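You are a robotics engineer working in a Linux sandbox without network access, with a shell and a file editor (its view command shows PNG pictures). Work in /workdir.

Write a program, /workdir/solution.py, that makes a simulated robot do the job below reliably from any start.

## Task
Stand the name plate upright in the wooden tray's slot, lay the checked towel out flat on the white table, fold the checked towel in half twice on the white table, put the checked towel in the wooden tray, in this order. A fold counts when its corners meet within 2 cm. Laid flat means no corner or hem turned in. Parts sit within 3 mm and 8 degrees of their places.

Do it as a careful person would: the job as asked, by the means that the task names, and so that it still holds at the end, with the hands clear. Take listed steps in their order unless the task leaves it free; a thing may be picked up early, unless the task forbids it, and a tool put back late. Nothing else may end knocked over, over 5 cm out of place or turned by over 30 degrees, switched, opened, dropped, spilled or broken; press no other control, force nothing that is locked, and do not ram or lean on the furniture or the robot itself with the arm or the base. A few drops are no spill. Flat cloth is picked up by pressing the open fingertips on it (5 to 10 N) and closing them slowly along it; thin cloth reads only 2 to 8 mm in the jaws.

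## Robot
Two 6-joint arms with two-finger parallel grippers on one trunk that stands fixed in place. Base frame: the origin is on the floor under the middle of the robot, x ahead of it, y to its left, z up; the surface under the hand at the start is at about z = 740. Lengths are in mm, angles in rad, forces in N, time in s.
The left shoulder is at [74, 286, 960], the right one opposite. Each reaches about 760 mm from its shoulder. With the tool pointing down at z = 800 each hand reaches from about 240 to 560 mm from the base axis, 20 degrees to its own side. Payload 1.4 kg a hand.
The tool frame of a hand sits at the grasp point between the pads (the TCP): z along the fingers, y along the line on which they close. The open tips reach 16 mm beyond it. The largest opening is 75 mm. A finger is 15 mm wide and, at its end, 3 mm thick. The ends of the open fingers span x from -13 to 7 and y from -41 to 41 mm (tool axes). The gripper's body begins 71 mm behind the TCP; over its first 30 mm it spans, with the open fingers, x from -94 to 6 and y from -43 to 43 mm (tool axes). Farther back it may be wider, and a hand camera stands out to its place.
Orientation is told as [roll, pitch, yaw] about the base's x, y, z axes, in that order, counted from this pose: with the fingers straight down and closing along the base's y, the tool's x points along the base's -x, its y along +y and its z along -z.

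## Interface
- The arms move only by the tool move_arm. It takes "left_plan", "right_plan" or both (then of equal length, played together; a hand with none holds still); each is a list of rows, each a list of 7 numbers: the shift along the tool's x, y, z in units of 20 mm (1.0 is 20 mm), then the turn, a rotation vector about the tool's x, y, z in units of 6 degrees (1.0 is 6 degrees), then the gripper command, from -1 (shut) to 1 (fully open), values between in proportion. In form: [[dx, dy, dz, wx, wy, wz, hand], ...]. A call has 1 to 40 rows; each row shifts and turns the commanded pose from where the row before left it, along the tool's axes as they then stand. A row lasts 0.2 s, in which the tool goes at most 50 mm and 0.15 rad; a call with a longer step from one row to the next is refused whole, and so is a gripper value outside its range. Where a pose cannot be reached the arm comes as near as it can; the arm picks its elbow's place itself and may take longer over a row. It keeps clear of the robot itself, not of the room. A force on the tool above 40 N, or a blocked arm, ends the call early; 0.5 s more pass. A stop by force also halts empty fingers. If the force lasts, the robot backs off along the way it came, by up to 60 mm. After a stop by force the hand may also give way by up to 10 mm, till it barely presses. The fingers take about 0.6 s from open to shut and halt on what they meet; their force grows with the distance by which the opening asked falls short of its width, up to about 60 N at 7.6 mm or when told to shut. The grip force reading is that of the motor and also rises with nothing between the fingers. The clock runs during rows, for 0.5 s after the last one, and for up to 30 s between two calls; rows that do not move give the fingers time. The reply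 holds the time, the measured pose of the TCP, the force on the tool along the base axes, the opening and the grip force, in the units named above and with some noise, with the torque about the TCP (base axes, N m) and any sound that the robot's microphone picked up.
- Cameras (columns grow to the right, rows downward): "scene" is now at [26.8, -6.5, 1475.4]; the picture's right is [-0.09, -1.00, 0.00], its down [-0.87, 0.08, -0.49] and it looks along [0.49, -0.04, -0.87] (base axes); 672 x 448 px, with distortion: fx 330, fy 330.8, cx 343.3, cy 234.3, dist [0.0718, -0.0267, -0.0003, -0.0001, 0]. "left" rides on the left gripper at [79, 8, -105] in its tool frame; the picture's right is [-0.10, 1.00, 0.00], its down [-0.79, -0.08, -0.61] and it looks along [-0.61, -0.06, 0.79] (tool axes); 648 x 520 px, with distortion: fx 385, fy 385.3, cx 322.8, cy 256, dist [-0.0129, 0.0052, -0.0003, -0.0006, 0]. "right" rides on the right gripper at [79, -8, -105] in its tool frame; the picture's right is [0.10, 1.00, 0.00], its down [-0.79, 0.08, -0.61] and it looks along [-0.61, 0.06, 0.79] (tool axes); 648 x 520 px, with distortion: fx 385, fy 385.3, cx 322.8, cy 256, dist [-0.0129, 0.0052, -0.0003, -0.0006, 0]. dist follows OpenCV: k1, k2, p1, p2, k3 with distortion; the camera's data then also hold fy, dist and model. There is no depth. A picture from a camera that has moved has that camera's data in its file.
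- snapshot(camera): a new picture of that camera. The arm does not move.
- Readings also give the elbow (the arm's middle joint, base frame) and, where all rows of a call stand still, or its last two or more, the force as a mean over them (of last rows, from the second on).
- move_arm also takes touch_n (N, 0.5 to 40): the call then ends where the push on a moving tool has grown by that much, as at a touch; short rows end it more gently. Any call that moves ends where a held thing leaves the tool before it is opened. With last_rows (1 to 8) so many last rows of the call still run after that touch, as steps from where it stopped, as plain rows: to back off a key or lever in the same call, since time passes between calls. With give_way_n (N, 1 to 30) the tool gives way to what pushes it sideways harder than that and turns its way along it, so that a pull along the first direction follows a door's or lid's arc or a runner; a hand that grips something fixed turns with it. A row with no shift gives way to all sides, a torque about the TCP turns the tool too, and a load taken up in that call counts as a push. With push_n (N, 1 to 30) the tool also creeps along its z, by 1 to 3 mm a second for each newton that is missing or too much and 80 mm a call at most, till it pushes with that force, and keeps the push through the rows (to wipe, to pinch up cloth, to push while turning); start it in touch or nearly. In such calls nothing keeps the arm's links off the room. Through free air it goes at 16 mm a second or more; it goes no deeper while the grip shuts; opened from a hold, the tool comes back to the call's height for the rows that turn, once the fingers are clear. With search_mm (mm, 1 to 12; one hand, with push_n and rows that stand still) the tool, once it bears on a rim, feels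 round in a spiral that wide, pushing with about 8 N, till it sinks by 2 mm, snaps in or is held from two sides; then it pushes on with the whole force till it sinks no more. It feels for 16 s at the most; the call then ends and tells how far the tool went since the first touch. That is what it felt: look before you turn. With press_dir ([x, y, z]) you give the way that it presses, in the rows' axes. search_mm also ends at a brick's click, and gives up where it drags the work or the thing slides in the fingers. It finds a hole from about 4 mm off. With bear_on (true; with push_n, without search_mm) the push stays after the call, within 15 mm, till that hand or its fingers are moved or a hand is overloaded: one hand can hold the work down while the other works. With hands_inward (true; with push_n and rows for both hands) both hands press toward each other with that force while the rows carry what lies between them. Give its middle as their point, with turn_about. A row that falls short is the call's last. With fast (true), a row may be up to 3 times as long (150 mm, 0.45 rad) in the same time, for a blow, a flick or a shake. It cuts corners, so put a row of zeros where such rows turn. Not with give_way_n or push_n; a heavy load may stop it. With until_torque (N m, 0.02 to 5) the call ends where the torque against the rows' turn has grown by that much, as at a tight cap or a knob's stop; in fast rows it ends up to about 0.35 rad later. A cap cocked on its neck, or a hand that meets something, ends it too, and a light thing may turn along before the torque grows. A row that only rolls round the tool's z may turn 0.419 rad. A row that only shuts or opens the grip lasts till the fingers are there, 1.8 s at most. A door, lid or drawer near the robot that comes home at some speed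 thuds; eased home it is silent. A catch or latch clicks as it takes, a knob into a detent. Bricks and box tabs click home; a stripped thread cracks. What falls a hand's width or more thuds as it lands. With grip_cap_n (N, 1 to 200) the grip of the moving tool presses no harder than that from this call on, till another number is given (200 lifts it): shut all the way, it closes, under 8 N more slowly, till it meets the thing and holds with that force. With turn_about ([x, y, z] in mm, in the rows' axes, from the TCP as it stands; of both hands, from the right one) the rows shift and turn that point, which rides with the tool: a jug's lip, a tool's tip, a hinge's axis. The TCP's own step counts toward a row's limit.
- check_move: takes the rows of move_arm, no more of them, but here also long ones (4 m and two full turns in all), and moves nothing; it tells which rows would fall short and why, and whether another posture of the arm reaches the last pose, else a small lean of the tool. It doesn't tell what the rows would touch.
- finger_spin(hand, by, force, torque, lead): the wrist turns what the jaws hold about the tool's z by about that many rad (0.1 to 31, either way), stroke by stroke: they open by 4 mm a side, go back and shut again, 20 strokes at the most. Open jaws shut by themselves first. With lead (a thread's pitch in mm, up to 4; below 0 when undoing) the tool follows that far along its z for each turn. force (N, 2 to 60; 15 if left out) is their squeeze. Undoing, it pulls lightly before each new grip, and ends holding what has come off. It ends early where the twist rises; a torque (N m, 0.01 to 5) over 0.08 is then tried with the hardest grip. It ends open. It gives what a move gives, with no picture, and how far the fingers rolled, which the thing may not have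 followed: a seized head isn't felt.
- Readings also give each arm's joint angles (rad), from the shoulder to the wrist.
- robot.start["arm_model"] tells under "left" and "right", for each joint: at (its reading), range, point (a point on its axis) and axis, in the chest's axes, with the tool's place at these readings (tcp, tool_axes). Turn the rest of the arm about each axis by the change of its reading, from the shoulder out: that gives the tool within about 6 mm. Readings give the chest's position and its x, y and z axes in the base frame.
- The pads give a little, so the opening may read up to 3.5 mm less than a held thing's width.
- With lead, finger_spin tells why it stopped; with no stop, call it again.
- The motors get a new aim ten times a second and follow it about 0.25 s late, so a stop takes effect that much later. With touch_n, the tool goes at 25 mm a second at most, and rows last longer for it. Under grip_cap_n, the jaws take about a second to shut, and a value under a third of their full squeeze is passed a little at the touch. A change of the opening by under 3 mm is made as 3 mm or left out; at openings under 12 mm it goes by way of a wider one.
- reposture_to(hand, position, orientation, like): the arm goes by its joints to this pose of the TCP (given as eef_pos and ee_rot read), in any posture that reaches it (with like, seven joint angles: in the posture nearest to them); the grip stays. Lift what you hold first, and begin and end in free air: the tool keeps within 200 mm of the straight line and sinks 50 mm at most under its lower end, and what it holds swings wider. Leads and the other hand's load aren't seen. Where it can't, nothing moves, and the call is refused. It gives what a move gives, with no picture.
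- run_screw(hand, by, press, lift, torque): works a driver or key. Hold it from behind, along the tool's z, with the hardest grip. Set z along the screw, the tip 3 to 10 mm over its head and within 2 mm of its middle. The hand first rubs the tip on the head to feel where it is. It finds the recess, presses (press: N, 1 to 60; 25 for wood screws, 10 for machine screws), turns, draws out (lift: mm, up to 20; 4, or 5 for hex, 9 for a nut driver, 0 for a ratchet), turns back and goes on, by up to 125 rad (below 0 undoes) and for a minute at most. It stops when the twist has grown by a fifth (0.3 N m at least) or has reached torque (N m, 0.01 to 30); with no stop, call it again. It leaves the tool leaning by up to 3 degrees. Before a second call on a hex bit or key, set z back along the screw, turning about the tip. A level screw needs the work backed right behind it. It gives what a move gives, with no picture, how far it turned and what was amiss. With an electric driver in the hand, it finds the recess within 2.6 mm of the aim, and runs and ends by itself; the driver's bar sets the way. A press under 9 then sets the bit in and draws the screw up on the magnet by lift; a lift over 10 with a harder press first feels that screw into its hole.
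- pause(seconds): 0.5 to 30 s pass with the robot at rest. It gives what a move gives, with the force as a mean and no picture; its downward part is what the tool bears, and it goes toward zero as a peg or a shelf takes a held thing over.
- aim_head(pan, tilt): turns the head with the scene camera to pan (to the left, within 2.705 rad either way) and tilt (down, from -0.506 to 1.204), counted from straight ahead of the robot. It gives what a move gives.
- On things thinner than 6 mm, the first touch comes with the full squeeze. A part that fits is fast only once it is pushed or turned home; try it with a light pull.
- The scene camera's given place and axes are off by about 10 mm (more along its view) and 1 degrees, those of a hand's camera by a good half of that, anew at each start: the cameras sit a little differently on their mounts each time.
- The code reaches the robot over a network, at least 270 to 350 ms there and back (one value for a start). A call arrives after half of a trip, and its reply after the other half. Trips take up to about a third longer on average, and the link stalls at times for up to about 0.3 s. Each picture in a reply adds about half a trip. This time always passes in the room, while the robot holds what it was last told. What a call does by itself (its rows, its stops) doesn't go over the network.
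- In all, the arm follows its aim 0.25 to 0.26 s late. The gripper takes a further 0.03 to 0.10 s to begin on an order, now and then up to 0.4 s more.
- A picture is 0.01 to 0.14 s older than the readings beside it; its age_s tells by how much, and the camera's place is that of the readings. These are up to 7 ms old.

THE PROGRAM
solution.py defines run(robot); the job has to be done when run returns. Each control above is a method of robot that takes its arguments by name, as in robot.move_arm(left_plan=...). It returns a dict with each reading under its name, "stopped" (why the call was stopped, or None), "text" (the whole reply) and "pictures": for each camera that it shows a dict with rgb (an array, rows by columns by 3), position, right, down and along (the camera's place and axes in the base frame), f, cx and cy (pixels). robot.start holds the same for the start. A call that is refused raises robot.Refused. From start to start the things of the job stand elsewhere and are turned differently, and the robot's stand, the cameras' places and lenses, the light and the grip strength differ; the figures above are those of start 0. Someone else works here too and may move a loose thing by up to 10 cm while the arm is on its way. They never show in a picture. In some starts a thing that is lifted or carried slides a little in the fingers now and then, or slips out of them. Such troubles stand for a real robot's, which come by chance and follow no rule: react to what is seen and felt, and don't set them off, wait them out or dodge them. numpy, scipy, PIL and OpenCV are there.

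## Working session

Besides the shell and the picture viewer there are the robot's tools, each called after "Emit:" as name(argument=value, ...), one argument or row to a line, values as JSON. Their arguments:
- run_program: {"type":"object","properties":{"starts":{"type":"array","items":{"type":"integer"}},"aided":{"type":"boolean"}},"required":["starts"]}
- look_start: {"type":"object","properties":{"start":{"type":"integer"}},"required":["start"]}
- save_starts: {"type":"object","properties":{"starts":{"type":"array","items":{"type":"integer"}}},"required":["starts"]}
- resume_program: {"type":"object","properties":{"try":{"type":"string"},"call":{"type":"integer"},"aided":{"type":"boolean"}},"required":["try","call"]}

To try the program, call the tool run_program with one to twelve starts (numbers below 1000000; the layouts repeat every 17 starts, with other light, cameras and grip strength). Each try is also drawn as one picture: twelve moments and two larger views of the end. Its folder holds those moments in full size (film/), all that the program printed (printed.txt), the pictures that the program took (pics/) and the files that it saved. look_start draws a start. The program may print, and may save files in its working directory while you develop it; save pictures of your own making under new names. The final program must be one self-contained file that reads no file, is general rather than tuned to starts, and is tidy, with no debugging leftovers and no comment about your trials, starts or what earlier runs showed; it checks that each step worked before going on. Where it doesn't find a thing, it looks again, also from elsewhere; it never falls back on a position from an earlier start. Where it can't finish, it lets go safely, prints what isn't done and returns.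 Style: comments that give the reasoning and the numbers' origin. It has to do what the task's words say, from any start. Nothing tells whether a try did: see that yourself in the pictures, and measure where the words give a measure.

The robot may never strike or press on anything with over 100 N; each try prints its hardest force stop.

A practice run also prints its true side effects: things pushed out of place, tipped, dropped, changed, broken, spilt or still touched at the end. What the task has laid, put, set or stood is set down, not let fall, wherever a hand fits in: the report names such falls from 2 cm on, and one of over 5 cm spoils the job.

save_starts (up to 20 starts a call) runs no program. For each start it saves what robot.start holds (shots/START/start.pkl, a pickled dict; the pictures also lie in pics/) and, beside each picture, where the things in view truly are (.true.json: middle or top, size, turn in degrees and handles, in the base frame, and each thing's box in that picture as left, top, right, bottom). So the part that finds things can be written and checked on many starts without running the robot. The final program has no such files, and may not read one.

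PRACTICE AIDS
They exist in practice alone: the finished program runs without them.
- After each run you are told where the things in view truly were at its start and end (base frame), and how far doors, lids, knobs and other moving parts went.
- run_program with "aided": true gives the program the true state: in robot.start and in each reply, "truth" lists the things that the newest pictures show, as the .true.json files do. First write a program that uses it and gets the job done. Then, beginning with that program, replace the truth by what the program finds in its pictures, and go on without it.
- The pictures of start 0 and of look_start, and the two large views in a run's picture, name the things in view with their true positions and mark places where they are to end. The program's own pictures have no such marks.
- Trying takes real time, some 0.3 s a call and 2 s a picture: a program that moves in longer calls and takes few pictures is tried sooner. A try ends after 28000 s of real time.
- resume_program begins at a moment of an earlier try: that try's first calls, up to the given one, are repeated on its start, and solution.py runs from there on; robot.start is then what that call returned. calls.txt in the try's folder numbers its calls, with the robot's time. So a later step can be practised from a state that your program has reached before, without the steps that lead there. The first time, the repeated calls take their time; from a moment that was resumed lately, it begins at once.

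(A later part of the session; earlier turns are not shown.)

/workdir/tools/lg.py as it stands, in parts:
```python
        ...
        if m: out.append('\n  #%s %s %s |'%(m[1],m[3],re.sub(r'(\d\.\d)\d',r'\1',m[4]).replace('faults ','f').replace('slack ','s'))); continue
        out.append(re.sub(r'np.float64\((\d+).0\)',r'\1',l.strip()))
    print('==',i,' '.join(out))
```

```bash
cd /workdir; for s in 1 3 6 8 9 12 14 15 16; do echo "== $s"; grep -v 'offset\|level\|nick\|  miss \|lying true\|slid true\|flap true\|stroked true\|  w \[' runs/147_start$s/log.txt | sed -n '/topple/,$p' | sed 's/FOLD//; s/true//; s/  */ /g; s/np.float64//g' | cut -c1-170 | grep -v 'topple\|settle\|stowed?\|low \|rim ' ; done | head -190
```

```text
== 1
#179 t373 [458. 53.] 88.0 [437. 165.] packet1 -215,69,0 -218,75,2 215,74,3 212,71,0 z [3, 2, 13, 5] 13 gaps [7, 5, 428, 434, 431, 431]
#185 t392 [429. 207.] 102.0 [433. 165.] packet1 -214,69,0 -218,75,2 214,74,3 212,70,0 z [1, 3, 2, 13] 13 gaps [7, 5, 426, 433, 429, 430]
#195 t422 [428. 208.] 102.0 [434. 164.] packet1 -214,68,0 -218,74,2 214,73,3 211,70,0 z [1, 3, 2, 10] 10 gaps [7, 5, 426, 433, 429, 430]
 end [ 1.4 11. ] [ -4. 164.4]
#203 edge 4.1 [ 5.6 -3.9 -0.6] [ 8.3 -16.7 18.7]
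#207 t446 [396. -9.] 102.0 [ 72. -39. 41. 600.] under 6,-59,37 1,-53,44 416,-3,3 412,-6,0 z [2, 3, 44, 66] 74 gaps [10, 5, 411, 419, 415, 415]
#216 t459 [396. -9.] 102.0 [ 25. -36. 418. 32.] faces -15,-20,22 -16,-12,30 416,-3,3 412,-6,0 z [2, 3, 30, 8] 30 gaps [10, 5, 429, 433, 432, 429]
 hold [28.1 30.6] [ 32.3 125. ]
#222 edge 4.6 [ 5.1 -6.6 0.2] [ 12.2 -22.2 22.5]
 lower [ 90.6 106.7] [ 90. 110.]
#227 t483 [326. 177.] 100.0 [-39. -35. 41. 29.] before -28,-27,30 -33,-17,33 -11,-21,3 -14,-24,0 z [2, 3, 0, 12] 33 gaps [11, 5, 33, 37, 32, 38]
 MISS [-6.8 8.3] 97.32497644548802
#240 t504 [333. 185.] 100.0 [-61. 10. 0. 154.] off -17,-5,8 -19,2,2 -9,-5,3 -12,-9,0 z [1, 3, 1, 11] 18 gaps [9, 5, 10, 12, 9, 13]
#242 t509 [430. 89.] 104.0 [213. 172.] packet2 99,66,8 98,74,2 107,65,3 104,62,0 z [1, 3, 1, 11] 18 gaps [9, 5, 10, 12, 9, 13]
#250 t530 [428. 91.] 42.0 [213. 172.] packet2 108,70,8 107,76,2 115,69,3 112,66,0 z [3, 2, 11, 1] 18 gaps [8, 5, 10, 11, 8, 11]
#257 t548 [422. 80.] 17.0 [214. 172.] packet2 110,72,8 108,79,2 118,72,3 115,69,0 z [3, 2, 11, 1] 17 gaps [9, 5, 10, 11, 9, 12]
#263 t564 [426. 69.] -0.0 [215. 171.] packet2 109,74,8 107,81,2 116,73,3 113,70,0 z [3, 1, 11, 1] 17 gaps [9, 5, 9, 12, 8, 12]
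#267 t571 [426. 69.] -0.0 [ 4. 35.] side 109,74,8 107,81,2 116,73,3 113,70,0 z [3, 1, 11, 1] 17 gaps [9, 5, 9, 12, 8, 12]
#279 edge 8.4 [ 0.7 -1.9 -0.6] [ 6.7 -13.6 13.5]
#282 t601 [426. 69.] -0.0 [ 24. -17. 64. 748.] under2 97,76,8 99,81,2 108,74,3 105,70,0 z [3, 37, 56, 2] 73 gaps [8, 5, 12, 11, 12, 12]
#288 t615 [426. 69.] -0.0 [ 20. -35. 302. 29.] faces2 98,79,8 101,82,2 110,75,3 107,72,0 z [3, 0, 7, 8] 35 gaps [7, 5, 13, 11, 13, 11]
Done: the name plate stands in the slot, and the towel lies in the tray, folded twice.
== 3
#190 t388 [452. 50.] 90.0 [436. 164.] packet1 -216,69,0 -214,75,0 221,80,3 216,76,0 z [6, 3, 0, 14] 15 gaps [6, 7, 433, 436, 438, 431]
#196 t408 [429. 210.] 103.0 [436. 165.] packet1 -215,71,0 -212,77,0 222,81,3 217,77,0 z [2, 3, 0, 14] 15 gaps [7, 7, 433, 434, 438, 429]
#206 t438 [429. 210.] 103.0 [435. 165.] packet1 -215,71,0 -212,77,0 222,80,3 217,76,0 z [1, 3, 0, 12] 12 gaps [7, 7, 433, 434, 438, 429]
 end [ 9.5 -0.9] [ -4.1 162.7]
#216 edge 6.2 [ 4.4 -2.7 -1.8] [ 7.3 -15.4 17.8]
#219 STOPPED stopped in row 16 (right hand): the force on the tool passed its limit at 40 N (the readings are fro [array([ 2., -0., 0.]), array([1., 0., 0.])]
#221 t470 [400. -12.] 103.0 [ 71. -41. 62. 597.] under 27,-48,39 29,-32,51 432,2,3 427,-1,0 z [1, 3, 51, 62] 80 gaps [20, 7, 404, 407, 409, 402]
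#230 t484 [400. -12.] 103.0 [ 23. -35. 417. 31.] faces -1,-15,24 5,-7,28 432,2,3 427,-1,0 z [1, 3, 24, 9] 28 gaps [11, 7, 430, 428, 435, 423]
 hold [25.8 30.5] [ 26.9 133. ]
#237 edge 4.7 [ 5. -1.4 -0.5] [ 15.9 -22.2 22.4]
 lower [51.2 68.3] [50. 70.]
#242 t512 [342. 162.] 105.0 [-37. -35. 43. 31.] before -13,-20,32 -25,-10,38 8,-3,3 4,-7,0 z [2, 3, 9, 14] 38 gaps [16, 5, 38, 49, 39, 48]
 MISS [-0.7 7.4] 104.64008636829159
#255 t532 [349. 165.] 105.0 [-60. 14. 0. 148.] off 0,-2,4 -12,6,8 13,4,3 8,0,0 z [0, 3, 7, 10] 24 gaps [15, 7, 10, 26, 16, 23]
#257 t538 [441. 86.] 105.0 [217. 165.] packet2 98,65,4 86,75,8 113,73,3 107,69,0 z [0, 3, 7, 10] 24 gaps [15, 7, 10, 26, 16, 23]
#264 t558 [403. 80.] 35.0 [218. 165.] packet2 98,76,4 86,85,8 112,83,4 106,79,0 z [4, 6, 10, 0] 24 gaps [15, 7, 10, 25, 15, 22]
#271 t574 [404. 63.] 3.0 [220. 168.] packet2 91,85,8 86,88,8 110,84,4 105,82,0 z [4, 7, 10, 0] 24 gaps [5, 7, 17, 25, 20, 22]
#275 t582 [404. 63.] 3.0 [ 2. 36.] side 91,85,8 86,88,8 110,84,4 105,82,0 z [4, 7, 10, 0] 24 gaps [5, 7, 17, 25, 20, 22]
#283 edge 4.7 [ 2.1 -3.8 -0.3] [ 11.4 -16.8 13.2]
#286 t606 [404. 63.] 3.0 [ 32. -25. 27. 749.] under2 86,84,8 82,86,8 103,84,4 98,80,0 z [4, 32, 50, 0] 64 gaps [5, 7, 14, 22, 17, 19]
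#292 t620 [404. 63.] 3.0 [ 24. -44. 273. 20.] faces2 87,84,10 82,85,9 103,83,4 98,80,0 z [4, 0, 12, 1] 29 gaps [5, 7, 15, 21, 17, 18]
#299 t639 [ 421. -254.] -22.0 [166. 142.] packet2 135,-62,17 135,-60,15 -74,77,3 -72,73,0 z [3, 10, 8, 2] 40 gaps [2, 5, 248, 252, 252, 248]
Not done: lay the towel out flat, fold it once, fold it again, put it in the tray (Trouble('the towel is not folded twice')).
== 6
#166 t373 open 0.65(5,3,9,0) [22] 0.12 0.14 1.41 1.73 faults 99 slack 11
#179 l 387,204 y-93 w2.3 c3 d14
#179 r 384,-200 y89 w2.1 c0 d17
 span 424 lag 2
#189 t424 open 1.0(0,6,0,0) [88] 0.09 0.11 0.16 0.16 faults 0 slack 3
 flanks [ 1. -0.1]
 flanks [-0.8 -0.4]
#209 l 413,154 y-91 w2.1 c3 d141
#209 r 414,-149 y88 w2.1 c0 d151
 span 319 lag 4
#218 t480 [452. 64.] 87.0 [436. 165.] packet1 -219,78,3 -215,69,0 215,72,1 214,81,4 z [4, 3, 0, 14] 16 gaps [11, 9, 434, 430, 435, 430]
#224 t499 [427. 209.] 102.0 [436. 167.] packet1 -218,79,3 -214,70,0 212,75,1 212,84,4 z [14, 4, 3, 15] 15 gaps [10, 9, 431, 427, 431, 427]
#234 t528 [428. 209.] 102.0 [436. 165.] packet1 -218,79,2 -214,71,0 213,74,1 214,83,4 z [12, 4, 2, 15] 15 gaps [9, 8, 433, 428, 432, 428]
 end [10.8 14.8] [ -2.5 172.4]
#242 edge 3.4 [ 5.4 -1.3 -0.6] [ 8.1 -14.1 18.6]
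#246 t553 [394. 1.] 102.0 [ 71. -40. 34. 603.] under -1,-35,81 6,-43,47 410,0,1 410,7,4 z [13, 4, 81, 72] 90 gaps [35, 8, 421, 408, 421, 408]
#255 t567 [394. 1.] 102.0 [ 24. -37. 424. 26.] faces -21,-12,28 -20,-16,23 410,0,1 410,7,3 z [13, 3, 28, 15] 28 gaps [6, 8, 432, 431, 432, 431]
 hold [27.2 31.6] [ 25.4 129.5]
#261 edge 3.4 [ 6.6 -2.6 0.4] [ 13.9 -18.2 22.7]
 lower [51.3 88.7] [50. 90.]
#266 t592 [331. 163.] 99.0 [-37. -35. 34. 26.] before -4,-14,31 -1,-23,28 -6,-24,1 -4,-18,4 z [12, 31, 12, 14] 36 gaps [10, 7, 27, 27, 31, 24]
 MISS [16.8 -2.2] 92.78694005078141
#279 t612 [332. 146.] 99.0 [-60. 7. 0. 148.] off 11,-6,0 10,-14,13 8,-24,0 9,-16,2 z [12, 0, 11, 14] 17 gaps [15, 8, 11, 17, 19, 11]
#281 t617 [430. 59.] 96.0 [214. 181.] packet2 108,84,0 107,76,13 106,65,0 107,73,2 z [12, 0, 11, 14] 17 gaps [15, 8, 11, 17, 19, 11]
#287 t635 [428. 72.] 12.0 [216. 176.] packet2 104,82,0 103,74,13 101,64,0 103,72,2 z [0, 11, 14, 12] 16 gaps [15, 8, 10, 16, 18, 11]
#293 t651 [411. 65.] -1.0 [215. 175.] packet2 104,81,0 103,73,13 103,63,0 104,70,2 z [10, 14, 11, 0] 17 gaps [15, 7, 11, 16, 18, 11]
#297 t658 [411. 65.] -1.0 [ 9. 35.] side 104,81,0 103,73,13 103,63,0 104,70,2 z [10, 14, 11, 0] 17 gaps [15, 7, 11, 16, 18, 11]
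#308 edge 3.6 [ 5.2 -3.4 1.7] [ 11.2 -11.5 15.7]
#311 t688 [411. 65.] -1.0 [ 30. -29. 36. 749.] under2 88,78,1 88,70,12 88,60,0 89,68,2 z [1, 40, 46, 10] 73 gaps [13, 8, 10, 15, 18, 10]
#317 t702 [411. 65.] -1.0 [ 25. -49. 270. 39.] faces2 96,83,1 93,76,13 96,65,0 96,73,2 z [1, 9, 9, 11] 33 gaps [14, 8, 10, 17, 18, 11]
Done: the name plate stands in the slot, and the towel lies in the tray, folded twice.
== 8
#179 t380 [446. 69.] 87.0 [433. 164.] packet1 -224,80,0 -222,88,1 211,86,3 206,82,0 z [3, 1, 14, 9] 14 gaps [7, 7, 431, 433, 436, 428]
#185 t399 [428. 191.] 102.0 [430. 164.] packet1 -224,81,0 -222,89,1 209,87,3 204,83,0 z [9, 3, 1, 13] 13 gaps [8, 7, 428, 431, 433, 426]
#194 t426 [429. 190.] 103.0 [431. 163.] packet1 -224,82,0 -221,89,1 210,85,3 205,81,0 z [5, 3, 1, 11] 11 gaps [7, 7, 430, 432, 435, 427]
 end [-3.2 27.4] [ 10. 166.2]
#202 edge 3.4 [ 6.4 -5.5 0.4] [ 10.4 -19.1 21.6]
#206 t452 [422. -41.] 103.0 [ 71. -39. 34. 604.] under 54,12,37 46,-19,54 425,29,3 422,26,0 z [8, 3, 37, 67] 84 gaps [37, 5, 370, 386, 373, 382]
#215 t467 [422. -41.] 103.0 [ 23. -34. 422. 27.] faces 16,12,31 3,11,34 425,29,3 421,26,0 z [8, 3, 34, 6] 34 gaps [13, 6, 406, 423, 410, 419]
 hold [26.5 29. ] [ 48.9 112.6]
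#223 edge 4.2 [ 6.3 -7.3 1.7] [ 16. -24.6 24.8]
 lower [ 90.9 106.5] [ 90. 110.]
#228 t494 [345. 144.] 104.0 [-38. -35. 42. 27.] before -31,6,42 -25,10,42 0,-6,3 -3,-9,0 z [3, 3, 13, 13] 42 gaps [7, 6, 52, 50, 52, 51]
 MISS [-15. -13.4] 98.99234961819045
#241 t516 [329. 155.] 104.0 [-59. 14. 0. 156.] off -19,23,3 -12,26,0 5,-5,3 1,-8,0 z [1, 0, 15, 14] 21 gaps [8, 6, 37, 36, 38, 37]
#243 t522 [429. 76.] 110.0 [222. 195.] packet2 92,92,3 99,94,0 113,61,3 108,58,0 z [1, 0, 15, 14] 21 gaps [8, 6, 37, 36, 38, 37]
Not done: lay the towel out flat, fold it once, fold it again, put it in the tray (Trouble('the towel is not folded twice')).
== 9
#177 t370 [446. 60.] 90.0 [436. 164.] packet1 -217,75,0 -213,84,1 221,87,3 219,86,0 z [2, 3, 1, 17] 17 gaps [9, 4, 437, 435, 439, 433]
#183 t389 [428. 213.] 103.0 [434. 166.] packet1 -218,75,0 -214,83,1 220,88,3 219,86,0 z [0, 3, 1, 17] 17 gaps [9, 3, 438, 435, 439, 433]
#193 t419 [428. 213.] 103.0 [435. 165.] packet1 -216,75,0 -214,83,1 220,87,3 218,85,0 z [0, 3, 1, 14] 14 gaps [8, 4, 435, 434, 437, 433]
 end [ 2.3 -1.5] [ -4.9 163.5]
#201 edge 6.4 [ 6.5 -5.5 -0.6] [ 9.4 -18.3 19.1]
#205 t444 [400. -17.] 103.0 [ 73. -35. 63. 601.] under 28,-45,48 28,-36,55 434,11,3 432,8,0 z [0, 3, 55, 53] 76 gaps [11, 4, 410, 411, 411, 410]
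#214 t457 [400. -17.] 103.0 [ 24. -37. 421. 29.] faces 0,-11,24 2,-5,30 434,11,3 432,8,0 z [0, 3, 30, 13] 30 gaps [9, 4, 434, 433, 435, 431]
 hold [27.1 32.4] [ 31.7 137.7]
#220 edge 8.5 [ 7.3 -5.8 1.6] [ 17.3 -23. 24.8]
 lower [51.8 68.9] [50. 70.]
#225 t482 [345. 166.] 102.0 [-38. -36. 83. 29.] before -9,-15,29 -18,-3,33 6,4,2 3,2,0 z [0, 2, 0, 2] 33 gaps [15, 3, 36, 40, 36, 40]
 MISS [-2.8 -1.4] 96.92253004237672
#238 t502 [343. 168.] 102.0 [-59. 8. 0. 148.] off 0,0,7 -4,8,3 7,6,3 4,4,0 z [0, 3, 1, 2] 20 gaps [11, 4, 9, 12, 11, 10]
#240 t508 [439. 82.] 104.0 [215. 161.] packet2 106,71,7 101,80,3 113,79,3 110,76,0 z [0, 3, 1, 2] 20 gaps [11, 4, 9, 12, 11, 10]
#248 t528 [402. 74.] 32.0 [218. 161.] packet2 102,77,7 98,85,3 109,84,3 107,82,0 z [3, 2, 3, 0] 19 gaps [10, 4, 9, 11, 10, 9]
#256 t546 [404. 68.] 11.0 [218. 162.] packet2 101,78,7 96,86,4 107,85,3 105,83,0 z [3, 3, 2, 0] 19 gaps [9, 4, 9, 11, 10, 10]
#263 t563 [404. 66.] 4.0 [219. 162.] packet2 99,77,7 95,85,4 106,84,3 104,83,0 z [3, 2, 2, 0] 19 gaps [9, 4, 10, 11, 10, 10]
#267 t570 [404. 66.] 4.0 [ 5. 36.] side 99,77,7 95,85,4 106,84,3 104,83,0 z [3, 2, 2, 0] 19 gaps [9, 4, 10, 11, 10, 10]
#279 edge 1.8 [ 1.2 -4.9 -2.7] [ 6.4 -14.4 12.3]
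#282 t601 [404. 66.] 4.0 [ 32. -27. 20. 746.] under2 88,85,6 91,90,4 102,91,3 100,89,0 z [3, 32, 51, 0] 69 gaps [6, 4, 14, 11, 15, 9]
#288 t615 [404. 66.] 4.0 [ 26. -47. 260. 22.] faces2 90,86,6 93,90,4 103,91,3 101,89,0 z [3, 1, 2, 0] 32 gaps [6, 4, 13, 10, 14, 9]
#295 t633 [ 515. -213.] -18.0 [172. 135.] packet2 114,-46,8 120,-44,6 -86,72,3 -84,71,0 z [0, 3, 22, 6] 34 gaps [6, 3, 231, 237, 233, 235]
Not done: lay the towel out flat, fold it once, fold it again, put it in the tray (Trouble('the towel is not folded twice')).
== 12
#181 t385 [456. 55.] 89.0 [436. 162.] packet1 -219,74,1 -216,82,2 215,84,3 214,79,0 z [9, 3, 2, 15] 15 gaps [8, 5, 434, 432, 435, 431]
#187 t404 [430. 208.] 102.0 [437. 163.] packet1 -218,75,1 -215,81,1 214,85,3 213,80,0 z [8, 3, 1, 15] 15 gaps [7, 5, 432, 430, 433, 429]
#197 t434 [429. 208.] 103.0 [437. 163.] packet1 -217,75,1 -215,82,2 215,84,4 214,79,0 z [4, 4, 2, 12] 12 gaps [7, 6, 432, 430, 433, 429]
 end [-5. 7.3] [ -2.6 166.4]
#204 edge 6.6 [ 5. -2.5 -0.9] [ 7.9 -15.3 19.1]
#208 t458 [399. -16.] 103.0 [ 70. -38. 42. 595.] under 8,-40,42 11,-24,55 424,6,4 423,1,0 z [6, 4, 55, 64] 73 gaps [20, 6, 419, 417, 420, 416]
#217 t472 [399. -16.] 103.0 [ 24. -38. 419. 25.] faces -9,-17,23 -5,-9,30 422,6,4 422,2,0 z [8, 4, 30, 7] 30 gaps [11, 5, 432, 428, 432, 429]
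 hold [27.3 33. ] [ 36.7 133.4]
#224 edge 6.0 [ 6.4 -4.5 2.1] [ 16.4 -21.7 25. ]
 lower [51.3 68.7] [50. 70.]
#229 t497 [332. 165.] 100.0 [-40. -39. 40. 25.] before -12,-24,28 -21,-12,33 -6,-10,4 -8,-14,0 z [2, 4, 5, 8] 33 gaps [15, 5, 30, 32, 28, 35]
 MISS [3.3 0.7] 94.65846391540028
#242 t518 [334. 162.] 100.0 [-61. 7. 0. 154.] off -3,-7,8 -9,2,3 -1,0,4 -2,-4,0 z [0, 4, 8, 8] 21 gaps [13, 5, 8, 8, 8, 10]
#244 t523 [433. 69.] 100.0 [214. 166.] packet2 105,73,8 99,83,3 106,80,4 105,76,0 z [0, 4, 8, 8] 21 gaps [13, 5, 8, 8, 8, 10]
#250 t542 [427. 69.] 3.0 [211. 166.] packet2 103,76,7 96,85,3 104,82,3 103,78,0 z [3, 7, 8, 0] 21 gaps [12, 5, 7, 8, 7, 10]
#256 t558 [410. 61.] -1.0 [211. 165.] packet2 103,76,7 99,85,3 106,81,3 105,77,0 z [3, 7, 8, 0] 20 gaps [10, 5, 7, 8, 7, 10]
#260 t565 [410. 61.] -1.0 [ 3. 36.] side 103,76,7 99,85,3 106,81,3 105,77,0 z [3, 7, 8, 0] 20 gaps [10, 5, 7, 8, 7, 10]
#270 edge 2.9 [-0.9 -4.8 0.5] [ 8.1 -17.2 14.3]
#273 t592 [410. 61.] -1.0 [ 31. -24. 29. 745.] under2 98,80,8 96,87,3 104,84,4 103,80,0 z [4, 34, 56, 2] 73 gaps [8, 5, 9, 8, 8, 10]
#279 t607 [410. 61.] -1.0 [ 27. -42. 268. 30.] faces2 98,81,8 96,87,3 104,84,3 103,80,0 z [3, 0, 9, 6] 35 gaps [8, 5, 9, 8, 8, 10]
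Done: the name plate stands in the slot, and the towel lies in the tray, folded twice.
== 14
#181 t376 [449. 60.] 90.0 [436. 167.] packet1 -212,71,0 -212,76,2 223,85,2 219,83,0 z [1, 2, 2, 11] 12 gaps [5, 4, 432, 436, 436, 432]
#187 t396 [429. 210.] 103.0 [437. 167.] packet1 -211,72,0 -211,76,2 225,86,2 221,85,0 z [1, 2, 2, 11] 12 gaps [4, 4, 433, 437, 437, 433]
#197 t426 [428. 209.] 103.0 [437. 165.] packet1 -211,72,0 -211,76,2 225,85,3 221,82,0 z [0, 3, 2, 9] 9 gaps [4, 5, 432, 436, 436, 432]
 end [-3.1 -0.1] [ -5.4 163.9]
#206 edge 3.7 [ 7. -3.8 -0.7] [ 9.9 -16.6 19.3]
#210 t452 [401. -21.] 103.0 [ 71. -35. 37. 599.] under 29,-58,65 30,-57,67 434,7,3 431,6,0 z [1, 3, 45, 61] 78 gaps [2, 4, 412, 414, 415, 411]
#219 t466 [401. -21.] 103.0 [ 24. -34. 422. 30.] faces 0,-30,11 1,-17,22 434,7,3 431,6,0 z [1, 3, 22, 11] 22 gaps [17, 4, 432, 434, 435, 430]
 hold [27.3 28.9] [ 36. 143.3]
#226 edge 6.7 [ 3.8 -2.9 1.3] [ 14. -20. 24.3]
 lower [52.7 69.5] [50. 70.]
#231 t492 [357. 157.] 103.0 [-39. -34. 55. 30.] before -4,-34,22 -11,-17,32 3,0,3 0,-2,0 z [1, 3, 6, 3] 33 gaps [21, 5, 38, 36, 39, 37]
 MISS [-2.1 -0.2] 100.94620734330688
#244 t512 [357. 159.] 103.0 [-60. 14. 0. 152.] off 7,-24,5 2,-4,4 5,1,3 1,0,0 z [0, 3, 12, 7] 21 gaps [20, 5, 25, 7, 26, 6]
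#246 t518 [459. 70.] 101.0 [217. 170.] packet2 115,58,5 110,78,4 112,84,3 109,82,0 z [0, 3, 12, 7] 21 gaps [20, 5, 25, 7, 26, 6]
#253 t538 [435. 76.] 22.0 [214. 163.] packet2 108,72,6 105,87,4 105,96,3 101,94,0 z [3, 11, 7, 0] 21 gaps [15, 5, 24, 8, 24, 8]
#260 t554 [429. 66.] 3.0 [214. 163.] packet2 105,72,6 101,87,4 102,95,3 97,94,0 z [3, 11, 6, 0] 21 gaps [15, 5, 23, 8, 23, 8]
#264 t562 [429. 66.] 3.0 [ 3. 36.] side 105,72,6 101,87,4 102,95,3 97,94,0 z [3, 11, 6, 0] 21 gaps [15, 5, 23, 8, 23, 8]
#275 edge 2.6 [ 1.2 -1.7 -1.3] [ 6.4 -12.4 14. ]
#278 t591 [429. 66.] 3.0 [ 25. -25. 26. 747.] under2 94,78,6 94,90,4 94,98,3 91,96,0 z [3, 47, 61, 0] 76 gaps [12, 4, 19, 8, 20, 8]
#284 t605 [429. 66.] 3.0 [ 21. -43. 270. 37.] faces2 95,83,6 97,95,4 95,103,3 92,101,0 z [3, 7, 3, 0] 37 gaps [12, 4, 19, 8, 20, 8]
Done: the name plate stands in the slot, and the towel lies in the tray, folded twice.
== 15
#179 t382 [450. 53.] 88.0 [434. 165.] packet1 -219,68,0 -216,79,1 219,85,3 216,80,0 z [7, 3, 1, 15] 15 gaps [11, 6, 436, 436, 439, 433]
#185 t401 [428. 211.] 103.0 [433. 163.] packet1 -217,72,0 -214,83,1 218,87,3 215,82,0 z [6, 3, 1, 15] 15 gaps [11, 6, 433, 432, 436, 430]
#195 t432 [428. 210.] 103.0 [433. 164.] packet1 -216,73,0 -215,82,1 220,84,3 217,80,0 z [0, 3, 1, 12] 12 gaps [9, 6, 433, 435, 436, 432]
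 end [ 3.9 -1.1] [ -5.7 163.5]
#204 edge 4.0 [ 7.8 -4.4 -0.4] [ 10.8 -17.2 19.6]
#208 t458 [400. -18.] 103.0 [ 72. -31. 40. 602.] under 28,-57,52 24,-49,56 431,7,3 429,2,0 z [2, 3, 48, 64] 75 gaps [10, 6, 408, 414, 411, 411]
#217 t473 [400. -18.] 103.0 [ 25. -36. 420. 25.] faces -5,-22,17 -2,-10,26 430,9,3 427,3,0 z [4, 3, 26, 11] 26 gaps [15, 7, 434, 434, 437, 431]
 hold [28.2 30.9] [ 30.7 143.8]
#223 edge 5.8 [ 6.6 -5.8 1.7] [ 16.7 -22.9 25.1]
 lower [51.2 67.1] [50. 70.]
#228 t497 [347. 155.] 105.0 [-37. -33. 54. 25.] before -7,-23,24 -16,-8,31 4,0,3 2,-4,0 z [0, 3, 2, 0] 35 gaps [19, 5, 32, 35, 33, 36]
 MISS [-3.8 -6.9] 100.19605111818038
#241 t518 [339. 157.] 105.0 [-59. 13. 0. 150.] off 0,-11,6 -4,2,4 1,5,3 -1,0,0 z [0, 3, 6, 4] 20 gaps [14, 5, 13, 6, 16, 5]
#243 t524 [445. 75.] 107.0 [213. 157.] packet2 109,65,6 104,79,4 110,81,3 108,77,0 z [0, 3, 6, 4] 20 gaps [14, 5, 13, 6, 16, 5]
#251 t545 [406. 80.] 38.0 [210. 157.] packet2 107,72,6 103,83,4 109,85,3 106,81,0 z [3, 7, 4, 0] 19 gaps [12, 5, 11, 6, 13, 5]
#258 t562 [405. 67.] 6.0 [209. 159.] packet2 104,73,6 100,84,4 106,86,3 104,82,0 z [3, 7, 3, 0] 19 gaps [12, 5, 10, 6, 13, 6]
#264 t578 [404. 64.] 0.0 [211. 159.] packet2 103,73,6 100,84,4 106,86,3 104,82,0 z [3, 6, 3, 0] 19 gaps [11, 5, 10, 6, 13, 6]
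#268 t585 [404. 64.] 0.0 [ 3. 35.] side 103,73,6 100,84,4 106,86,3 104,82,0 z [3, 6, 3, 0] 19 gaps [11, 5, 10, 6, 13, 6]
#280 edge 2.9 [ 1.5 -3.1 -1.6] [ 6.8 -14.3 13.1]
#283 t617 [404. 64.] 0.0 [ 29. -21. 28. 749.] under2 92,75,6 92,82,4 98,84,3 96,80,0 z [3, 42, 56, 0] 75 gaps [7, 5, 8, 6, 11, 6]
#289 t631 [404. 64.] 0.0 [ 25. -38. 267. 30.] faces2 98,80,6 97,87,4 104,89,3 101,85,0 z [3, 12, 1, 3] 41 gaps [7, 5, 8, 7, 11, 6]
Done: the name plate stands in the slot, and the towel lies in the tray, folded twice.
== 16
#174 t352 [452. 53.] 90.0 [438. 167.] packet1 -212,67,1 -208,74,3 225,83,4 219,81,0 z [0, 4, 3, 15] 15 gaps [8, 7, 432, 434, 438, 428]
#180 t370 [427. 212.] 104.0 [435. 167.] packet1 -212,68,1 -208,75,3 225,85,4 219,82,0 z [0, 4, 3, 15] 15 gaps [8, 7, 432, 433, 438, 427]
#190 t400 [427. 212.] 104.0 [435. 167.] packet1 -211,68,1 -207,75,3 225,83,4 219,81,0 z [0, 4, 3, 12] 12 gaps [8, 7, 431, 432, 437, 426]
```

```bash
cd /workdir && tail -22 runs/147_start16/log.txt | grep -v 'level\|offset' | cut -c1-220; for s in 7 11 13; do echo "== $s"; grep -v 'offset\|level\|  miss \|settle' runs/147_start$s/log.txt | sed 's/np.float64//g; s/  */ /g' | cut -c1-130 ; done; cat src/l_flat.py
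```

```text
#174 t352 FOLD [452.  53.] 90.0 [438. 167.] packet1 true -212,67,1 -208,74,3 225,83,4 219,81,0 z [0, 4, 3, 15] 15 gaps [8, 7, 432, 434, 438, 428]
#180 t370 FOLD [427. 212.] 104.0 [435. 167.] packet1 true -212,68,1 -208,75,3 225,85,4 219,82,0 z [0, 4, 3, 15] 15 gaps [8, 7, 432, 433, 438, 427]
#190 t400 FOLD [427. 212.] 104.0 [435. 167.] packet1 true -211,68,1 -207,75,3 225,83,4 219,81,0 z [0, 4, 3, 12] 12 gaps [8, 7, 431, 432, 437, 426]
   end [20.3  3.1] [ -5.7 163.1]
Lost second_fold:2202 sight:2159 
  settle r 9 0.8
#196 t412 FOLD [427. 212.] 104.0 [435. 167.] packet1 true -212,68,1 -207,75,3 225,83,4 219,81,0 z [0, 4, 3, 12] 12 gaps [8, 7, 431, 432, 437, 426]
   end [13.   2.2] [ -6.2 162.5]
   miss [0.2 1.7 0. ]
#205 edge 4.3 [ 4.8  1.5 -1.2] [  7.9 -11.2  18.8]
#208 STOPPED stopped in row 15 (right hand): the force on the tool passed its limit at 40 N (the readings are fro [array([ 2., -1., -0.]), array([ 0., -0., -0.])]
#209 STOPPED stopped in row 11 (right hand): the force on the tool passed its limit at 40 N (the readings are fro [array([1., 1., 0.]), array([-0.,  0., -0.])]
Lost second_fold:2202 take_end:2224 slip_under:2089 
  settle r 44 1.7
Not done: fold it again, put it in the tray (Trouble('the towel is not folded twice')).
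  settle r 50 0.0
  settle l 8 3.0
  settle r 18 1.9
== 7
hover 0.87 [1.5 4.9 0. ]
slot (array([-0.1, 0.1, 1.3]), (-0.1)) plate (array([ 0.8, -0.2, -1.3]), array([-1. , -0.6, -0.1]))
off [ 0.6 -0. 5.1]
depth 0.7
sweep 9.2
in 24.3
seated 0.89 [2.2 1. 3.5]
#52 t96 PLATE
#76 t150 open 0.3(0,29,0,0) [4, 4, 2] 2.00 1.32 1.41 0.78 faults 239 slack 11
OutOfReach open_up:1801 
 fetch [-162.3 -40. ]
#81 t171 open 0.37(3,34,0,0) [8, 7, 5] 0.64 2.00 1.73 1.41 faults 236 slack 10
 corner
#89 l 585,397 y-16 w2.2 c3 d16
#92 t198 open 0.32(12,0,3,154) [18, 5, 3] 0.47 0.47 1.73 0.47 faults 131 slack 44
#100 r 348,-28 y10 w2.6 c0 d61
 span 373 lag 14
#106 t228 open 0.45(6,0,3,22) [32, 9, 3] 0.69 1.72 1.91 0.13 faults 152 slack -1
 swap right (True, (401.80008034725233)) {'left'}
#116 r 423,-22 y57 w2.2 c0 d24
 span 412 lag 20
#121 t268 open 0.76(22,0,3,25) [64, 3] 0.15 0.48 1.73 1.98 faults 65 slack 4
#126 t281 open 0.82(1,0,3,2) [66] 0.14 0.51 1.62 1.96 faults 57 slack 2
 hem 0 [ 0. 40.]
#140 l 388,342 y-87 w2.2 c2 d23
#140 r 400,16 y92 w2.1 c1 d36
 span 354 lag 14
#150 t330 open 0.97(0,1,2,2) [88] 0.12 0.60 0.43 0.18 faults 1 slack 4
OutOfReach improve:1713 brush:1902 match:1466 peer:1451 pinch_pose:1435 right [ 288.4 -102.9]
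 fetch [33. 10.]
#155 t345 open 0.97(0,0,2,2) [88] 0.11 0.47 0.24 0.19 faults 0 slack 6
 nick 1 0.40 0.07
OutOfReach improve:1713 brush:1906 pinch_pose:1435 right [296.9 -86.8]
 fetch [-43.4 2.1]
#166 t373 open 0.96(0,3,2,2) [88] 0.47 0.70 0.22 0.17 faults 1 slack 12
OutOfReach improve:1713 brush:1902 match:1466 peer:1451 pinch_pose:1435 left [295. 307.8]
 fetch [39. -0.8]
#171 t388 open 0.97(0,0,2,2) [88] 0.13 0.52 0.25 0.22 faults 0 slack 8
 corner
#179 l 322,281 y-3 w2.6 c2 d25
#182 t418 open 0.28(1,1,153,0) [9, 7, 4] 0.47 1.37 0.69 0.96 faults 152 slack -5
 corner
#188 r 440,-48 y17 w2.2 c0 d32
 span 499 lag 19
#199 t452 open 0.39(17,0,18,0) [27, 2] 0.58 1.97 1.72 1.39 faults 179 slack 11
#204 t464 open 0.45(0,0,0,0) [30] 0.27 1.73 1.99 1.73 faults 158 slack 8
OutOfReach open_up:1801 
 fetch [-150.9 -28.6]
#209 t480 open 0.46(0,2,0,0) [30, 4] 0.61 0.47 1.75 2.00 faults 154 slack 3
#220 l 470,320 y-31 w2.1 c2 d46
#223 t513 open 0.22(5,3,147,0) [8, 2, 2] 0.87 0.47 1.71 2.00 faults 161 slack -19
#234 r 430,46 y121 w6.6 c0 d57
 span 304 lag 14
#239 t553 open 0.44(4,12,15,0) [25, 10, 4] 1.58 1.60 1.73 0.74 faults 182 slack 2
Not done: lay the towel out flat, fold it once, fold it again, put it in the tray (Trouble('time')).
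== 11
hover 0.14 [55. -7.4 0. ]
hover 0.82 [-1. 3.5 0. ]
hover 0.87 [2. 1.5 0. ]
slot (array([ 0.4, -0.5, 2.1]), (-0.1)) plate (array([-0.1, 0.3, -0.8]), array([-1.2, 0.3, 0. ]))
off [ 0.8 -0.2 4.5]
depth 6.5
in 26.0
seated 0.89 [1.4 1.3 3.5]
#73 t120 PLATE
#97 t174 open 0.3(0,29,0,0) [4, 4, 3] 0.26 1.71 0.47 1.73 faults 204 slack 12
 corner
#104 l 533,409 y-27 w2.3 c3 d21
#107 t206 open 0.28(0,7,3,156) [10, 5, 5] 2.00 0.47 1.41 0.77 faults 122 slack 21
#113 r 390,-62 y123 w2.1 c1 d55
 span 417 lag 23
#120 t237 open 0.45(8,3,5,21) [31, 11, 3] 1.41 0.47 1.76 0.18 faults 124 slack 13
 swap right (True, (403.65149335360184)) {'left'}
#131 r 405,-28 y62 w2.1 c0 d19
 span 413 lag 16
#136 t274 open 0.76(23,0,5,23) [66] 0.15 0.77 1.41 1.93 faults 64 slack 5
#141 t289 open 0.78(7,0,5,2) [66] 0.11 0.81 1.73 1.99 faults 61 slack -0
 hem 0 [ 0. 40.]
#155 l 362,317 y-89 w2.2 c2 d24
#155 r 359,-10 y91 w2.1 c1 d40
 span 354 lag 13
#165 t338 open 0.97(1,0,1,2) [88] 0.14 0.77 0.15 0.09 faults 2 slack 8
 nick 1 0.02 0.02
 nick 1 1.12 0.89
#185 l 272,256 y-91 w2.2 c2 d22
#185 r 268,-143 y91 w2.0 c1 d28
 span 424 lag 11
#195 t401 open 0.98(2,2,2,2) [88] 0.15 0.62 0.14 0.10 faults 1 slack 3
 nick 1 0.17 0.04
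 nick 1 0.98 1.34
#215 STOPPED stopped in row 4 (left hand): the held thing left the tool; the commanded pose is now the measured o [array([ 0., -1.
#217 l 269,270 y-95 w2.5 c2 d23
#217 r 227,-129 y84 w3.0 c1 d18
 span 424 lag 12
#227 t472 open 0.96(1,9,1,1) [88] 0.10 0.11 0.14 0.66 faults 1 slack 7
 nick 1 0.93 0.96
 nick 3 0.13 0.05
 nick 3 1.13 1.62
#251 l 282,288 y-90 w2.3 c2 d23
#251 r 278,-117 y89 w3.2 c1 d17
 span 424 lag 11
#261 t544 open 0.95(1,8,1,1) [88] 0.15 0.68 0.13 0.09 faults 1 slack 9
Not done: lay the towel out flat, fold it once, fold it again, put it in the tray (Trouble('time')).
== 13
hover 0.86 [0.4 4.7 0. ]
slot (array([-0.2, 1. , 1.7]), (0.1)) plate (array([ 1.1, 0.2, -2.2]), array([-0.8, 0.5, 0.1]))
off [-0.1 0.3 4.5]
depth 7.5
in 23.4
seated 0.87 [0.6 0.6 3.5]
#55 t94 PLATE
#79 t148 open 0.3(0,29,0,0) [4, 3, 2] 0.69 0.69 0.47 1.73 faults 206 slack -19
OutOfReach open_up:1801 
 fetch [-62.8 -40. ]
#84 t166 open 0.37(5,20,0,0) [8, 5, 4] 1.73 0.47 1.73 0.22 faults 198 slack 10
 corner
#91 l 564,391 y132 w2.3 c3 d24
#94 t197 open 0.28(7,9,2,144) [20, 3, 3] 1.72 1.38 1.73 0.23 faults 195 slack 22
#102 r 360,-72 y65 w3.2 c1 d35
 span 471 lag 14
#111 t232 open 0.38(0,33,4,14) [25, 3, 3] 0.18 1.41 0.47 1.29 faults 141 slack 11
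 swap left (False, (330.95194620571874)) {'left'}
#121 l 397,163 y-52 w2.3 c2 d13
 span 384 lag 25
#128 t272 open 0.55(0,34,20,0) [52] 1.69 1.29 1.64 0.43 faults 113 slack 13
#133 t285 open 0.55(0,6,3,0) [40, 5, 2] 1.73 1.41 1.73 0.38 faults 141 slack 12
OutOfReach open_up:1801 
 fetch [-69.7 -17.5]
#138 t299 open 0.55(0,3,2,0) [45, 6, 2] 1.73 1.41 1.73 0.29 faults 135 slack 12
 corner
#149 l 463,261 y12 w2.1 c2 d44
#152 t331 open 0.24(0,22,160,5) [10, 3, 2] 1.29 1.22 1.73 0.37 faults 222 slack -2
#160 r 344,38 y24 w2.8 c0 d42
 span 370 lag 14
#168 t364 open 0.37(22,0,51,0) [18, 8] 0.16 1.41 0.47 1.40 faults 120 slack 25
 swap right (True, (363.0969573700176)) {'left'}
#178 r 479,-17 y73 w0.0 c1 d20
Lost open_up:1822 swap:1859 pinch:1537 
#184 t408 open 0.43(3,0,16,0) [25, 4, 3] 1.41 0.47 1.73 0.07 faults 137 slack 9
 corner
#190 l 448,200 y-45 w2.3 c3 d16
#192 t430 open 0.33(0,10,20,150) [17, 11] 0.33 0.69 1.70 1.41 faults 181 slack 34
 corner
#200 r 383,-100 y62 w2.3 c1 d27
 span 500 lag 12
#210 t466 open 0.52(5,20,0,19) [47, 5] 0.99 0.47 1.60 0.17 faults 98 slack 12
 swap right (False, (418.64082488075263)) {'left', 'right'}
#220 r 378,27 y58 w2.3 c0 d18
 span 423 lag 17
#225 t505 open 0.78(26,0,0,18) [66, 6] 1.41 1.67 0.13 0.11 faults 55 slack 11
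#230 t528 open 0.79(8,0,0,2) [66] 0.18 0.22 1.73 1.99 faults 66 slack -0
Not done: lay the towel out flat, fold it once, fold it again, put it in the tray (Trouble('time')).


# ---------------------------------------------------------------- step 2: laying the towel flat

HEM_SPAN = WIDE_SPAN + 30        # with room to open the jaws


def corner_spot(frame, toward):
    """The grip at a corner, for the one of its two hems that runs more nearly toward that heading."""
    axis = int(np.sin(toward - frame[2] - np.pi / 4) > 0)
    return Spot(out_of(frame, np.roll(HEM_GRIP, axis)), frame[2] + np.pi / 2 * (1 - axis), frame[2] + np.pi / 4)


def clean_corners(sheets):
    return [corner.frame for sheet in sheets for corner in sheet.corners if corner.flaw < CLEAN]


def hem_spots(sheet, k, insets):
    """The two grips on the hem that starts at corner k, and how far apart they are on the cloth.
    A flap that is turned in may reach 30 mm farther than it shows."""
    first, last = HEM_GRIP[0] + insets + 30 * (insets > 0)
    span = TOWEL[k % 2] - first - last
    frames = sheet.frames(out_of(CORNERS[k], vec((first, HEM_GRIP[1]), (first + span, HEM_GRIP[1])))) + (0, 0, CORNERS[k][2])
    return [Spot(frame[:2], frame[2] + np.pi / 2, frame[2] + turn) for frame, turn in zip(frames, (np.pi / 4, 3 * np.pi / 4))], span


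class Flattening(ClothHands):
    """Looks, does what helps most, and looks again."""

    def run(self):
        self.before, self.stalls, fetched = np.inf, 0, False       # before: the faults before the last pass
        self.cornered = set()                                      # the hands whose last grip was on a true corner
        for _ in range(30):
            top = self.station.find_towel()
            sheets = top.sheets()
            dev_state(self.body, sheets)
            try:
                if sheets and self.stalls < 2 and (result := self.improve(sheets, fetched)):
                    if result == "flat":
                        return sheets[0]
                else:
                    self.before, self.stalls = np.inf, 0
                    self.open_up(top, sheets, fetched)
                fetched = False
            except OutOfReach as lost:
                blame(lost)
                self.put_down()
                self.stalls += fetched
                fetched = True
                self.fetch(self.look())
            except Lost as lost:
                blame(lost)
                self.put_down()
                self.stalls += 1
        raise Trouble("the towel does not lie flat")

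    def improve(self, sheets, fetched):
        """One step with a towel that shows some of a hem: returns "flat", "tried", or None if there is too little."""
        sheet, near = sheets[0], self.room()[0]
        faults, before, self.before = sheet.faults().sum(), self.before, np.inf
        flawed = {k for k in range(4) if sheet.corners[k].flaw > CLEAN}
        if faults <= 6:
            for k in sorted(flawed | {sheet.white_corner(), (sheet.white_corner() + 2) % 4}):
                state = self.brush(sheet, k)
                if state != "open":
                    self.turn_over(sheet, k - k % 2) if state == "tucked" else self.hem_pass(sheet, k - k % 2, vec(0, 0))
                    return "tried"
            if faults <= 1 + len(flawed) and sheet.slack() < 12 and abs(np.sin(sheet.corners[0].frame[2])) > 0.7:
                if min(corner.frame[0] for corner in sheet.corners) < near:
                    raise OutOfReach
                return "flat"
        options = []
        for part in sheets[:2]:
            for k in (0, 2):
                insets = part.insets(k)
                spots, span = hem_spots(part, k, insets)
                run = spots[1].point - spots[0].point
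                if min(span, norm(run)) >= HEM_SPAN and abs(run[0]) < 1.4 * abs(run[1]):
                    reached = self.within_reach(by_hand(spots))
                    if reached or not fetched:
                        options.append((span + 50 * reached - 0.1 * spots[0].point[0], part, k, insets))
        if not options:
            return None
        _, part, k, insets = max(options, key=lambda option: option[0])
        print("  hem", k, insets)
        stalled = faults > 0.75 * before
        if stalled and part is sheet and not insets.any():
            self.turn_over(sheet, 2 - k)
        else:
            self.stalls = self.stalls + 1 if stalled else self.stalls * (before == np.inf)
            self.hem_pass(part, k, insets)
            self.before = faults
        return "tried"

    def fetch(self, top):
        """Drags the towel within better reach, or back from over the table's edge. Fingertips that only press leave no crease."""
        if not top.cloth.any():
            return
        points, (near, _, y) = top.inner(1), self.room()
        middle, front = points.mean(0), points[:, 0].min()
        shift = vec(near + 35 - front if front < near + 8 else max(415 - middle[0], max(near - 30, 245) - front), y - middle[1])
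        shift[1] *= min(1, 40 / abs(shift[1] + 1e-9)) if top.share() < 0.45 and abs(shift[1]) < 330 else 1
        print("  fetch", shift)
        point = points[np.linalg.norm(points - middle - 50 * unit(shift), axis=1).argmin()]
        hand = self.nearer_hand(point + shift / 2)
        try:
            poses = [self.pinch_pose(hand, Spot(place, self.azimuth(hand, point) + np.pi / 2, self.azimuth(hand, point)), 60)
                     for place in (point, point + shift)]
        except OutOfReach:
            return
        self.hover({hand: poses[0]}, 60, opening(60))
        self.body.move({hand: [self.pressed(hand, *pose, 6) for pose in poses] + [(poses[1][0] + 60 * UP, poses[1][1])]}, step=12)

    def inspect(self, hand, top, point, inward):
        """Looks closely at an end of the towel. Returns the frame of an open corner there, the close view, and the
        shift from the scene view to it; frame and shift are None where they don't show."""
        close = self.peer({hand: Spot(point, self.azimuth(hand, point) + np.pi / 2, inward)}, 70)[hand]
        frames = [frame for frame in clean_corners(close.sheets()) if norm(out_of(frame, (28, 28)) - point) < 60]
        shift, likeness = top.offset(close, point, vec(0, 0), 70, 18)
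        return min(frames, key=lambda frame: norm(frame[:2] - point), default=None), close, shift if likeness > 0.6 else None

    def take_end(self, hand, top, ends):
        """Pinches the first of these ends that proves to be an open corner, or else the first within reach."""
        plain = None
        for end in ends:
            point = top.within(end, 40)
            inward = heading(point - end)
            try:
                frame, close, shift = self.inspect(hand, top, point, inward)
            except OutOfReach:
                continue
            if frame is not None:       # the hem whose grip turns the wrist least
                ahead = self.azimuth(hand, point) - SIDE[hand] * 0.3
                print("  corner")
                self.cornered.add(hand)
                return self.pinch({hand: corner_spot(frame, ahead if np.cos(ahead - frame[2] - np.pi / 4) > 0 else ahead + np.pi)})
            if plain is None and shift is not None:
                plain = Spot(point + shift, inward + wrap(close.grain(point + shift) - inward, np.pi / 2), inward)
        if plain is None:
            raise OutOfReach
        if not self.within_reach({hand: plain}):
            plain = plain._replace(closing=plain.closing + np.pi / 2)
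        self.cornered.discard(hand)
        self.pinch({hand: plain})

    def open_up(self, top, sheets, fetched):
        """From a heap to a roughly spread towel. It hangs from one corner and is laid down toward that
        hand's side; the other hand takes the end that trails, which is a corner or near one."""
        hand, other = OTHER[self.station.near], self.station.near
        middle, side = top.inner(1).mean(0), SIDE[hand]
        if middle[0] > 475 and not fetched:
            raise OutOfReach
        corners = sorted((frame[:2] for frame in clean_corners(sheets)), key=lambda tip: -side * tip[1])
        self.take_end(hand, top, (corners + top.ends(lambda points: np.linalg.norm(points - middle, axis=1), 3))[:4])
        x = max(self.room()[0] + 130, 400)
        way = glide(vec(x, -side * 40), vec(x, side * 460), TABLE_Z + 515, LOW_Z)[:5]
        self.carry({hand: [(at_height(self.body.tip(hand), 900), self.inward(hand))] +
                    [(tip, -side * np.pi / 2) for tip in [way[0] + 15 * UP] + way[1:]]})
        for last in (False, True):
            top = self.look()
            dev_state(self.body, top.sheets())
            try:
                if not top.cloth.any():
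                    raise Lost
                self.take_end(other, top, top.ends(lambda points: -side * points[:, 1], 1))
                break
            except Lost:
                if last:
                    raise
                self.hover({other: self.body.pose(other)}, 50, 1.0)
        self.spread()
        for _ in range(3):
            if not self.swap():
                break
            self.spread()
        self.let_go(list(self.holds))

    def spread(self):
        """Stretches what the two hands hold and lays it down so that the free side, which comes out best, is the near one."""
        near, _, y = self.room(norm(TOWEL) / 2 + 15)
        span, end = self.stretch(vec(430, y, 1060), 500, both(-90)), max(near + 330, 565)
        self.carry_pair(glide(vec(end - 335, y), vec(end, y), 1050, TABLE_Z + 35), span, both(-90))

    def swap(self):
        """The spread towel shows further corners. One hand takes such a corner instead of what it holds, if that
        brings the two nearer to holding the ends of a long hem. Returns whether one did."""
        top, options = self.look(), []
        sheets = top.sheets()
        dev_state(self.body, sheets)
        for frame in clean_corners(sheets):
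            for hand in HANDS:
                kept = self.body.tip(OTHER[hand])
                off, run = sorted(into(frame, kept))
                on_hem = -70 < off < 110
                # Seen from a corner, the next one is 290 mm off along a short hem and 400 along a long one.
                long = run > (340 if OTHER[hand] in self.cornered else 260)
                spot = corner_spot(frame, heading(kept[:2] - frame[:2]))
                if ((long if on_hem else hand not in self.cornered and run > 220) and SIDE[hand] * (frame[1] - kept[1]) > 60
                        and self.within_reach({hand: spot})):
                    options.append(((hand not in self.cornered, on_hem * run), hand, frame))
        if not options:
            return False
        _, hand, seen = max(options, key=lambda option: option[0])
        print("  swap", hand, _, self.cornered)
        self.let_go([hand])
        frame, _, shift = self.inspect(hand, top, out_of(seen, (28, 28)), seen[2] + np.pi / 4)
        if frame is None and shift is None:
            return False
        frame = seen + np.r_[shift, 0] if frame is None else frame
        self.pinch({hand: corner_spot(frame, heading(self.body.tip(OTHER[hand])[:2] - frame[:2]))})
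        self.cornered.add(hand)
        return True

    def hem_pass(self, sheet, k, insets):
        """Lifts the towel by a long hem, so that whatever is turned in can fall open, and lays it down with the
        same face up: going away from the robot (way = 1) if that is the far hem."""
        spots, span = hem_spots(sheet, k, insets)
        hands = by_hand(spots)
        self.take(hands, sheet.top)
        near, far, y = self.room()
        way = 1 if hands["left"] is spots[1] else -1
        inward, y = both(-90 - 45 * way), y + way * (insets[0] - insets[1]) / 2
        high = TABLE_Z + 17 + min(np.hypot(TOWEL[1] - HEM_GRIP[1], insets.max()), 380)
        span = self.stretch(vec(450, y, high + 15), span + 12, inward)
        end = max(near + 275, 525) if way > 0 else max(near + 80, 325)
        start = end - 330 if way > 0 else min(far - 60, 700)
        self.carry_pair(glide(vec(start, y), vec(end, y), high, STRIP_Z), span, inward)
        self.set_down(vec(way, 0, 0))

    def set_down(self, out):
        """Lets go of a hem. The strip beyond the fingers hangs along them, so they swing
        outward first: it then lands pointing outward instead of being tucked under."""
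        body, goals = self.body, {}
        for hand in self.holds:
            p, R = body.aim(hand)
            tips = p + TIP * R[:, 2], at_height(p + TIP * R[:, 2] + 13 * out, LOW_Z)
            for tilt in np.radians((35, 25, 15)):
                axes = rot(tilt * np.cross(out, UP)) @ tool_down(yaw_of(R))
                poses = [(tip - TIP * axes[:, 2], axes) for tip in tips]
                if hand not in goals and all(body.arm[hand].fits(*pose) for pose in poses):
                    goals[hand] = poses
        if goals:
            body.move(goals, step=20, by_joints=True)
        self.release(dict.fromkeys(HANDS, 32 * out))

    def brush(self, sheet, k):
        """Looks closely at corner k. A small flap is too light to fall open, so the shut fingers stroke it
        outward and press it down. Returns "open", "brushed" or, if that didn't help, "tucked" (under)."""
        frame, body = sheet.corners[k].frame, self.body
        inward = frame[2] + np.pi / 4
        spot = Spot(out_of(frame, (16, 16)), inward, inward)
        hand = self.nearer_hand(spot.point - sheet.place(TOWEL / 2))
        shifts, views = self.match({hand: spot}, sheet.top)
        before = sheet.tip_ink(k, views[hand], shifts[hand])
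        if before > 0.45:
            return "open"
        p, R = self.pinch_pose(hand, shifted(spot, shifts[hand] - 10 * along(inward)[:2]), 60)
        inside = p + 65 * along(inward)
        body.move({hand: (inside + 45 * UP, R)}, grip=-1.0, rest=1)
        body.move({hand: [(inside + 5 * UP, R), (p + 5 * UP, R), (p - 10 * UP, R), (p + 30 * UP, R)]}, step=9)
        close = self.peer({hand: shifted(spot, shifts[hand])}, 30)[hand]
        after = sheet.tip_ink(k, close, sheet.top.offset(close, spot.point, shifts[hand], 70, 14)[0])
        return "tucked" if after < min(before + 0.15, 0.35) else "brushed"

    def turn_over(self, sheet, hem):
        """What is tucked under stays so however the towel is laid down. A fold off the middle brings the
        underside of that hem into the open, 100 mm wide; a pass from there leaves the towel turned over."""
        near = self.room()[0]
        way = 1 if sheet.place(vec(TOWEL[0] / 2, hem * TOWEL[1] / 2))[0] > sheet.place(TOWEL / 2)[0] else -1
        print("  turn over", hem, way)
        self.take(line_spots(sheet, TOWEL[1] / 2 + 50 * (1 - hem), HEM_GRIP[0]), sheet.top)
        self.lay_doubled(TOWEL[1] / 2 + 50, TOWEL[0] - 16, way, max(near + 225, 510) if way > 0 else max(near + 50, 310))
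        top = self.look()
        reds = top.reds()
        sheets = top.sheets(reds[way * reds[:, 0] < (way * reds[:, 0]).min() + 70]) if len(reds) else []
        dev_state(self.body, sheets)
        if not sheets:
            raise Lost
        sheet = sheets[0]
        hem = min((0, 2), key=lambda k: np.abs(sheet.on_cloth[:, 1] - k * TOWEL[1] / 2).mean())
        insets = sheet.insets(hem)
        for k in range(2):
            if insets[k] <= 3 * CHECK and (sheet.corners[hem + k].flaw > CLEAN or hem + k == sheet.white_corner()):
                self.brush(sheet, hem + k)
                insets[k] = 0
        if hem_spots(sheet, hem, insets)[1] >= HEM_SPAN:
            self.hem_pass(sheet, hem, insets)
```

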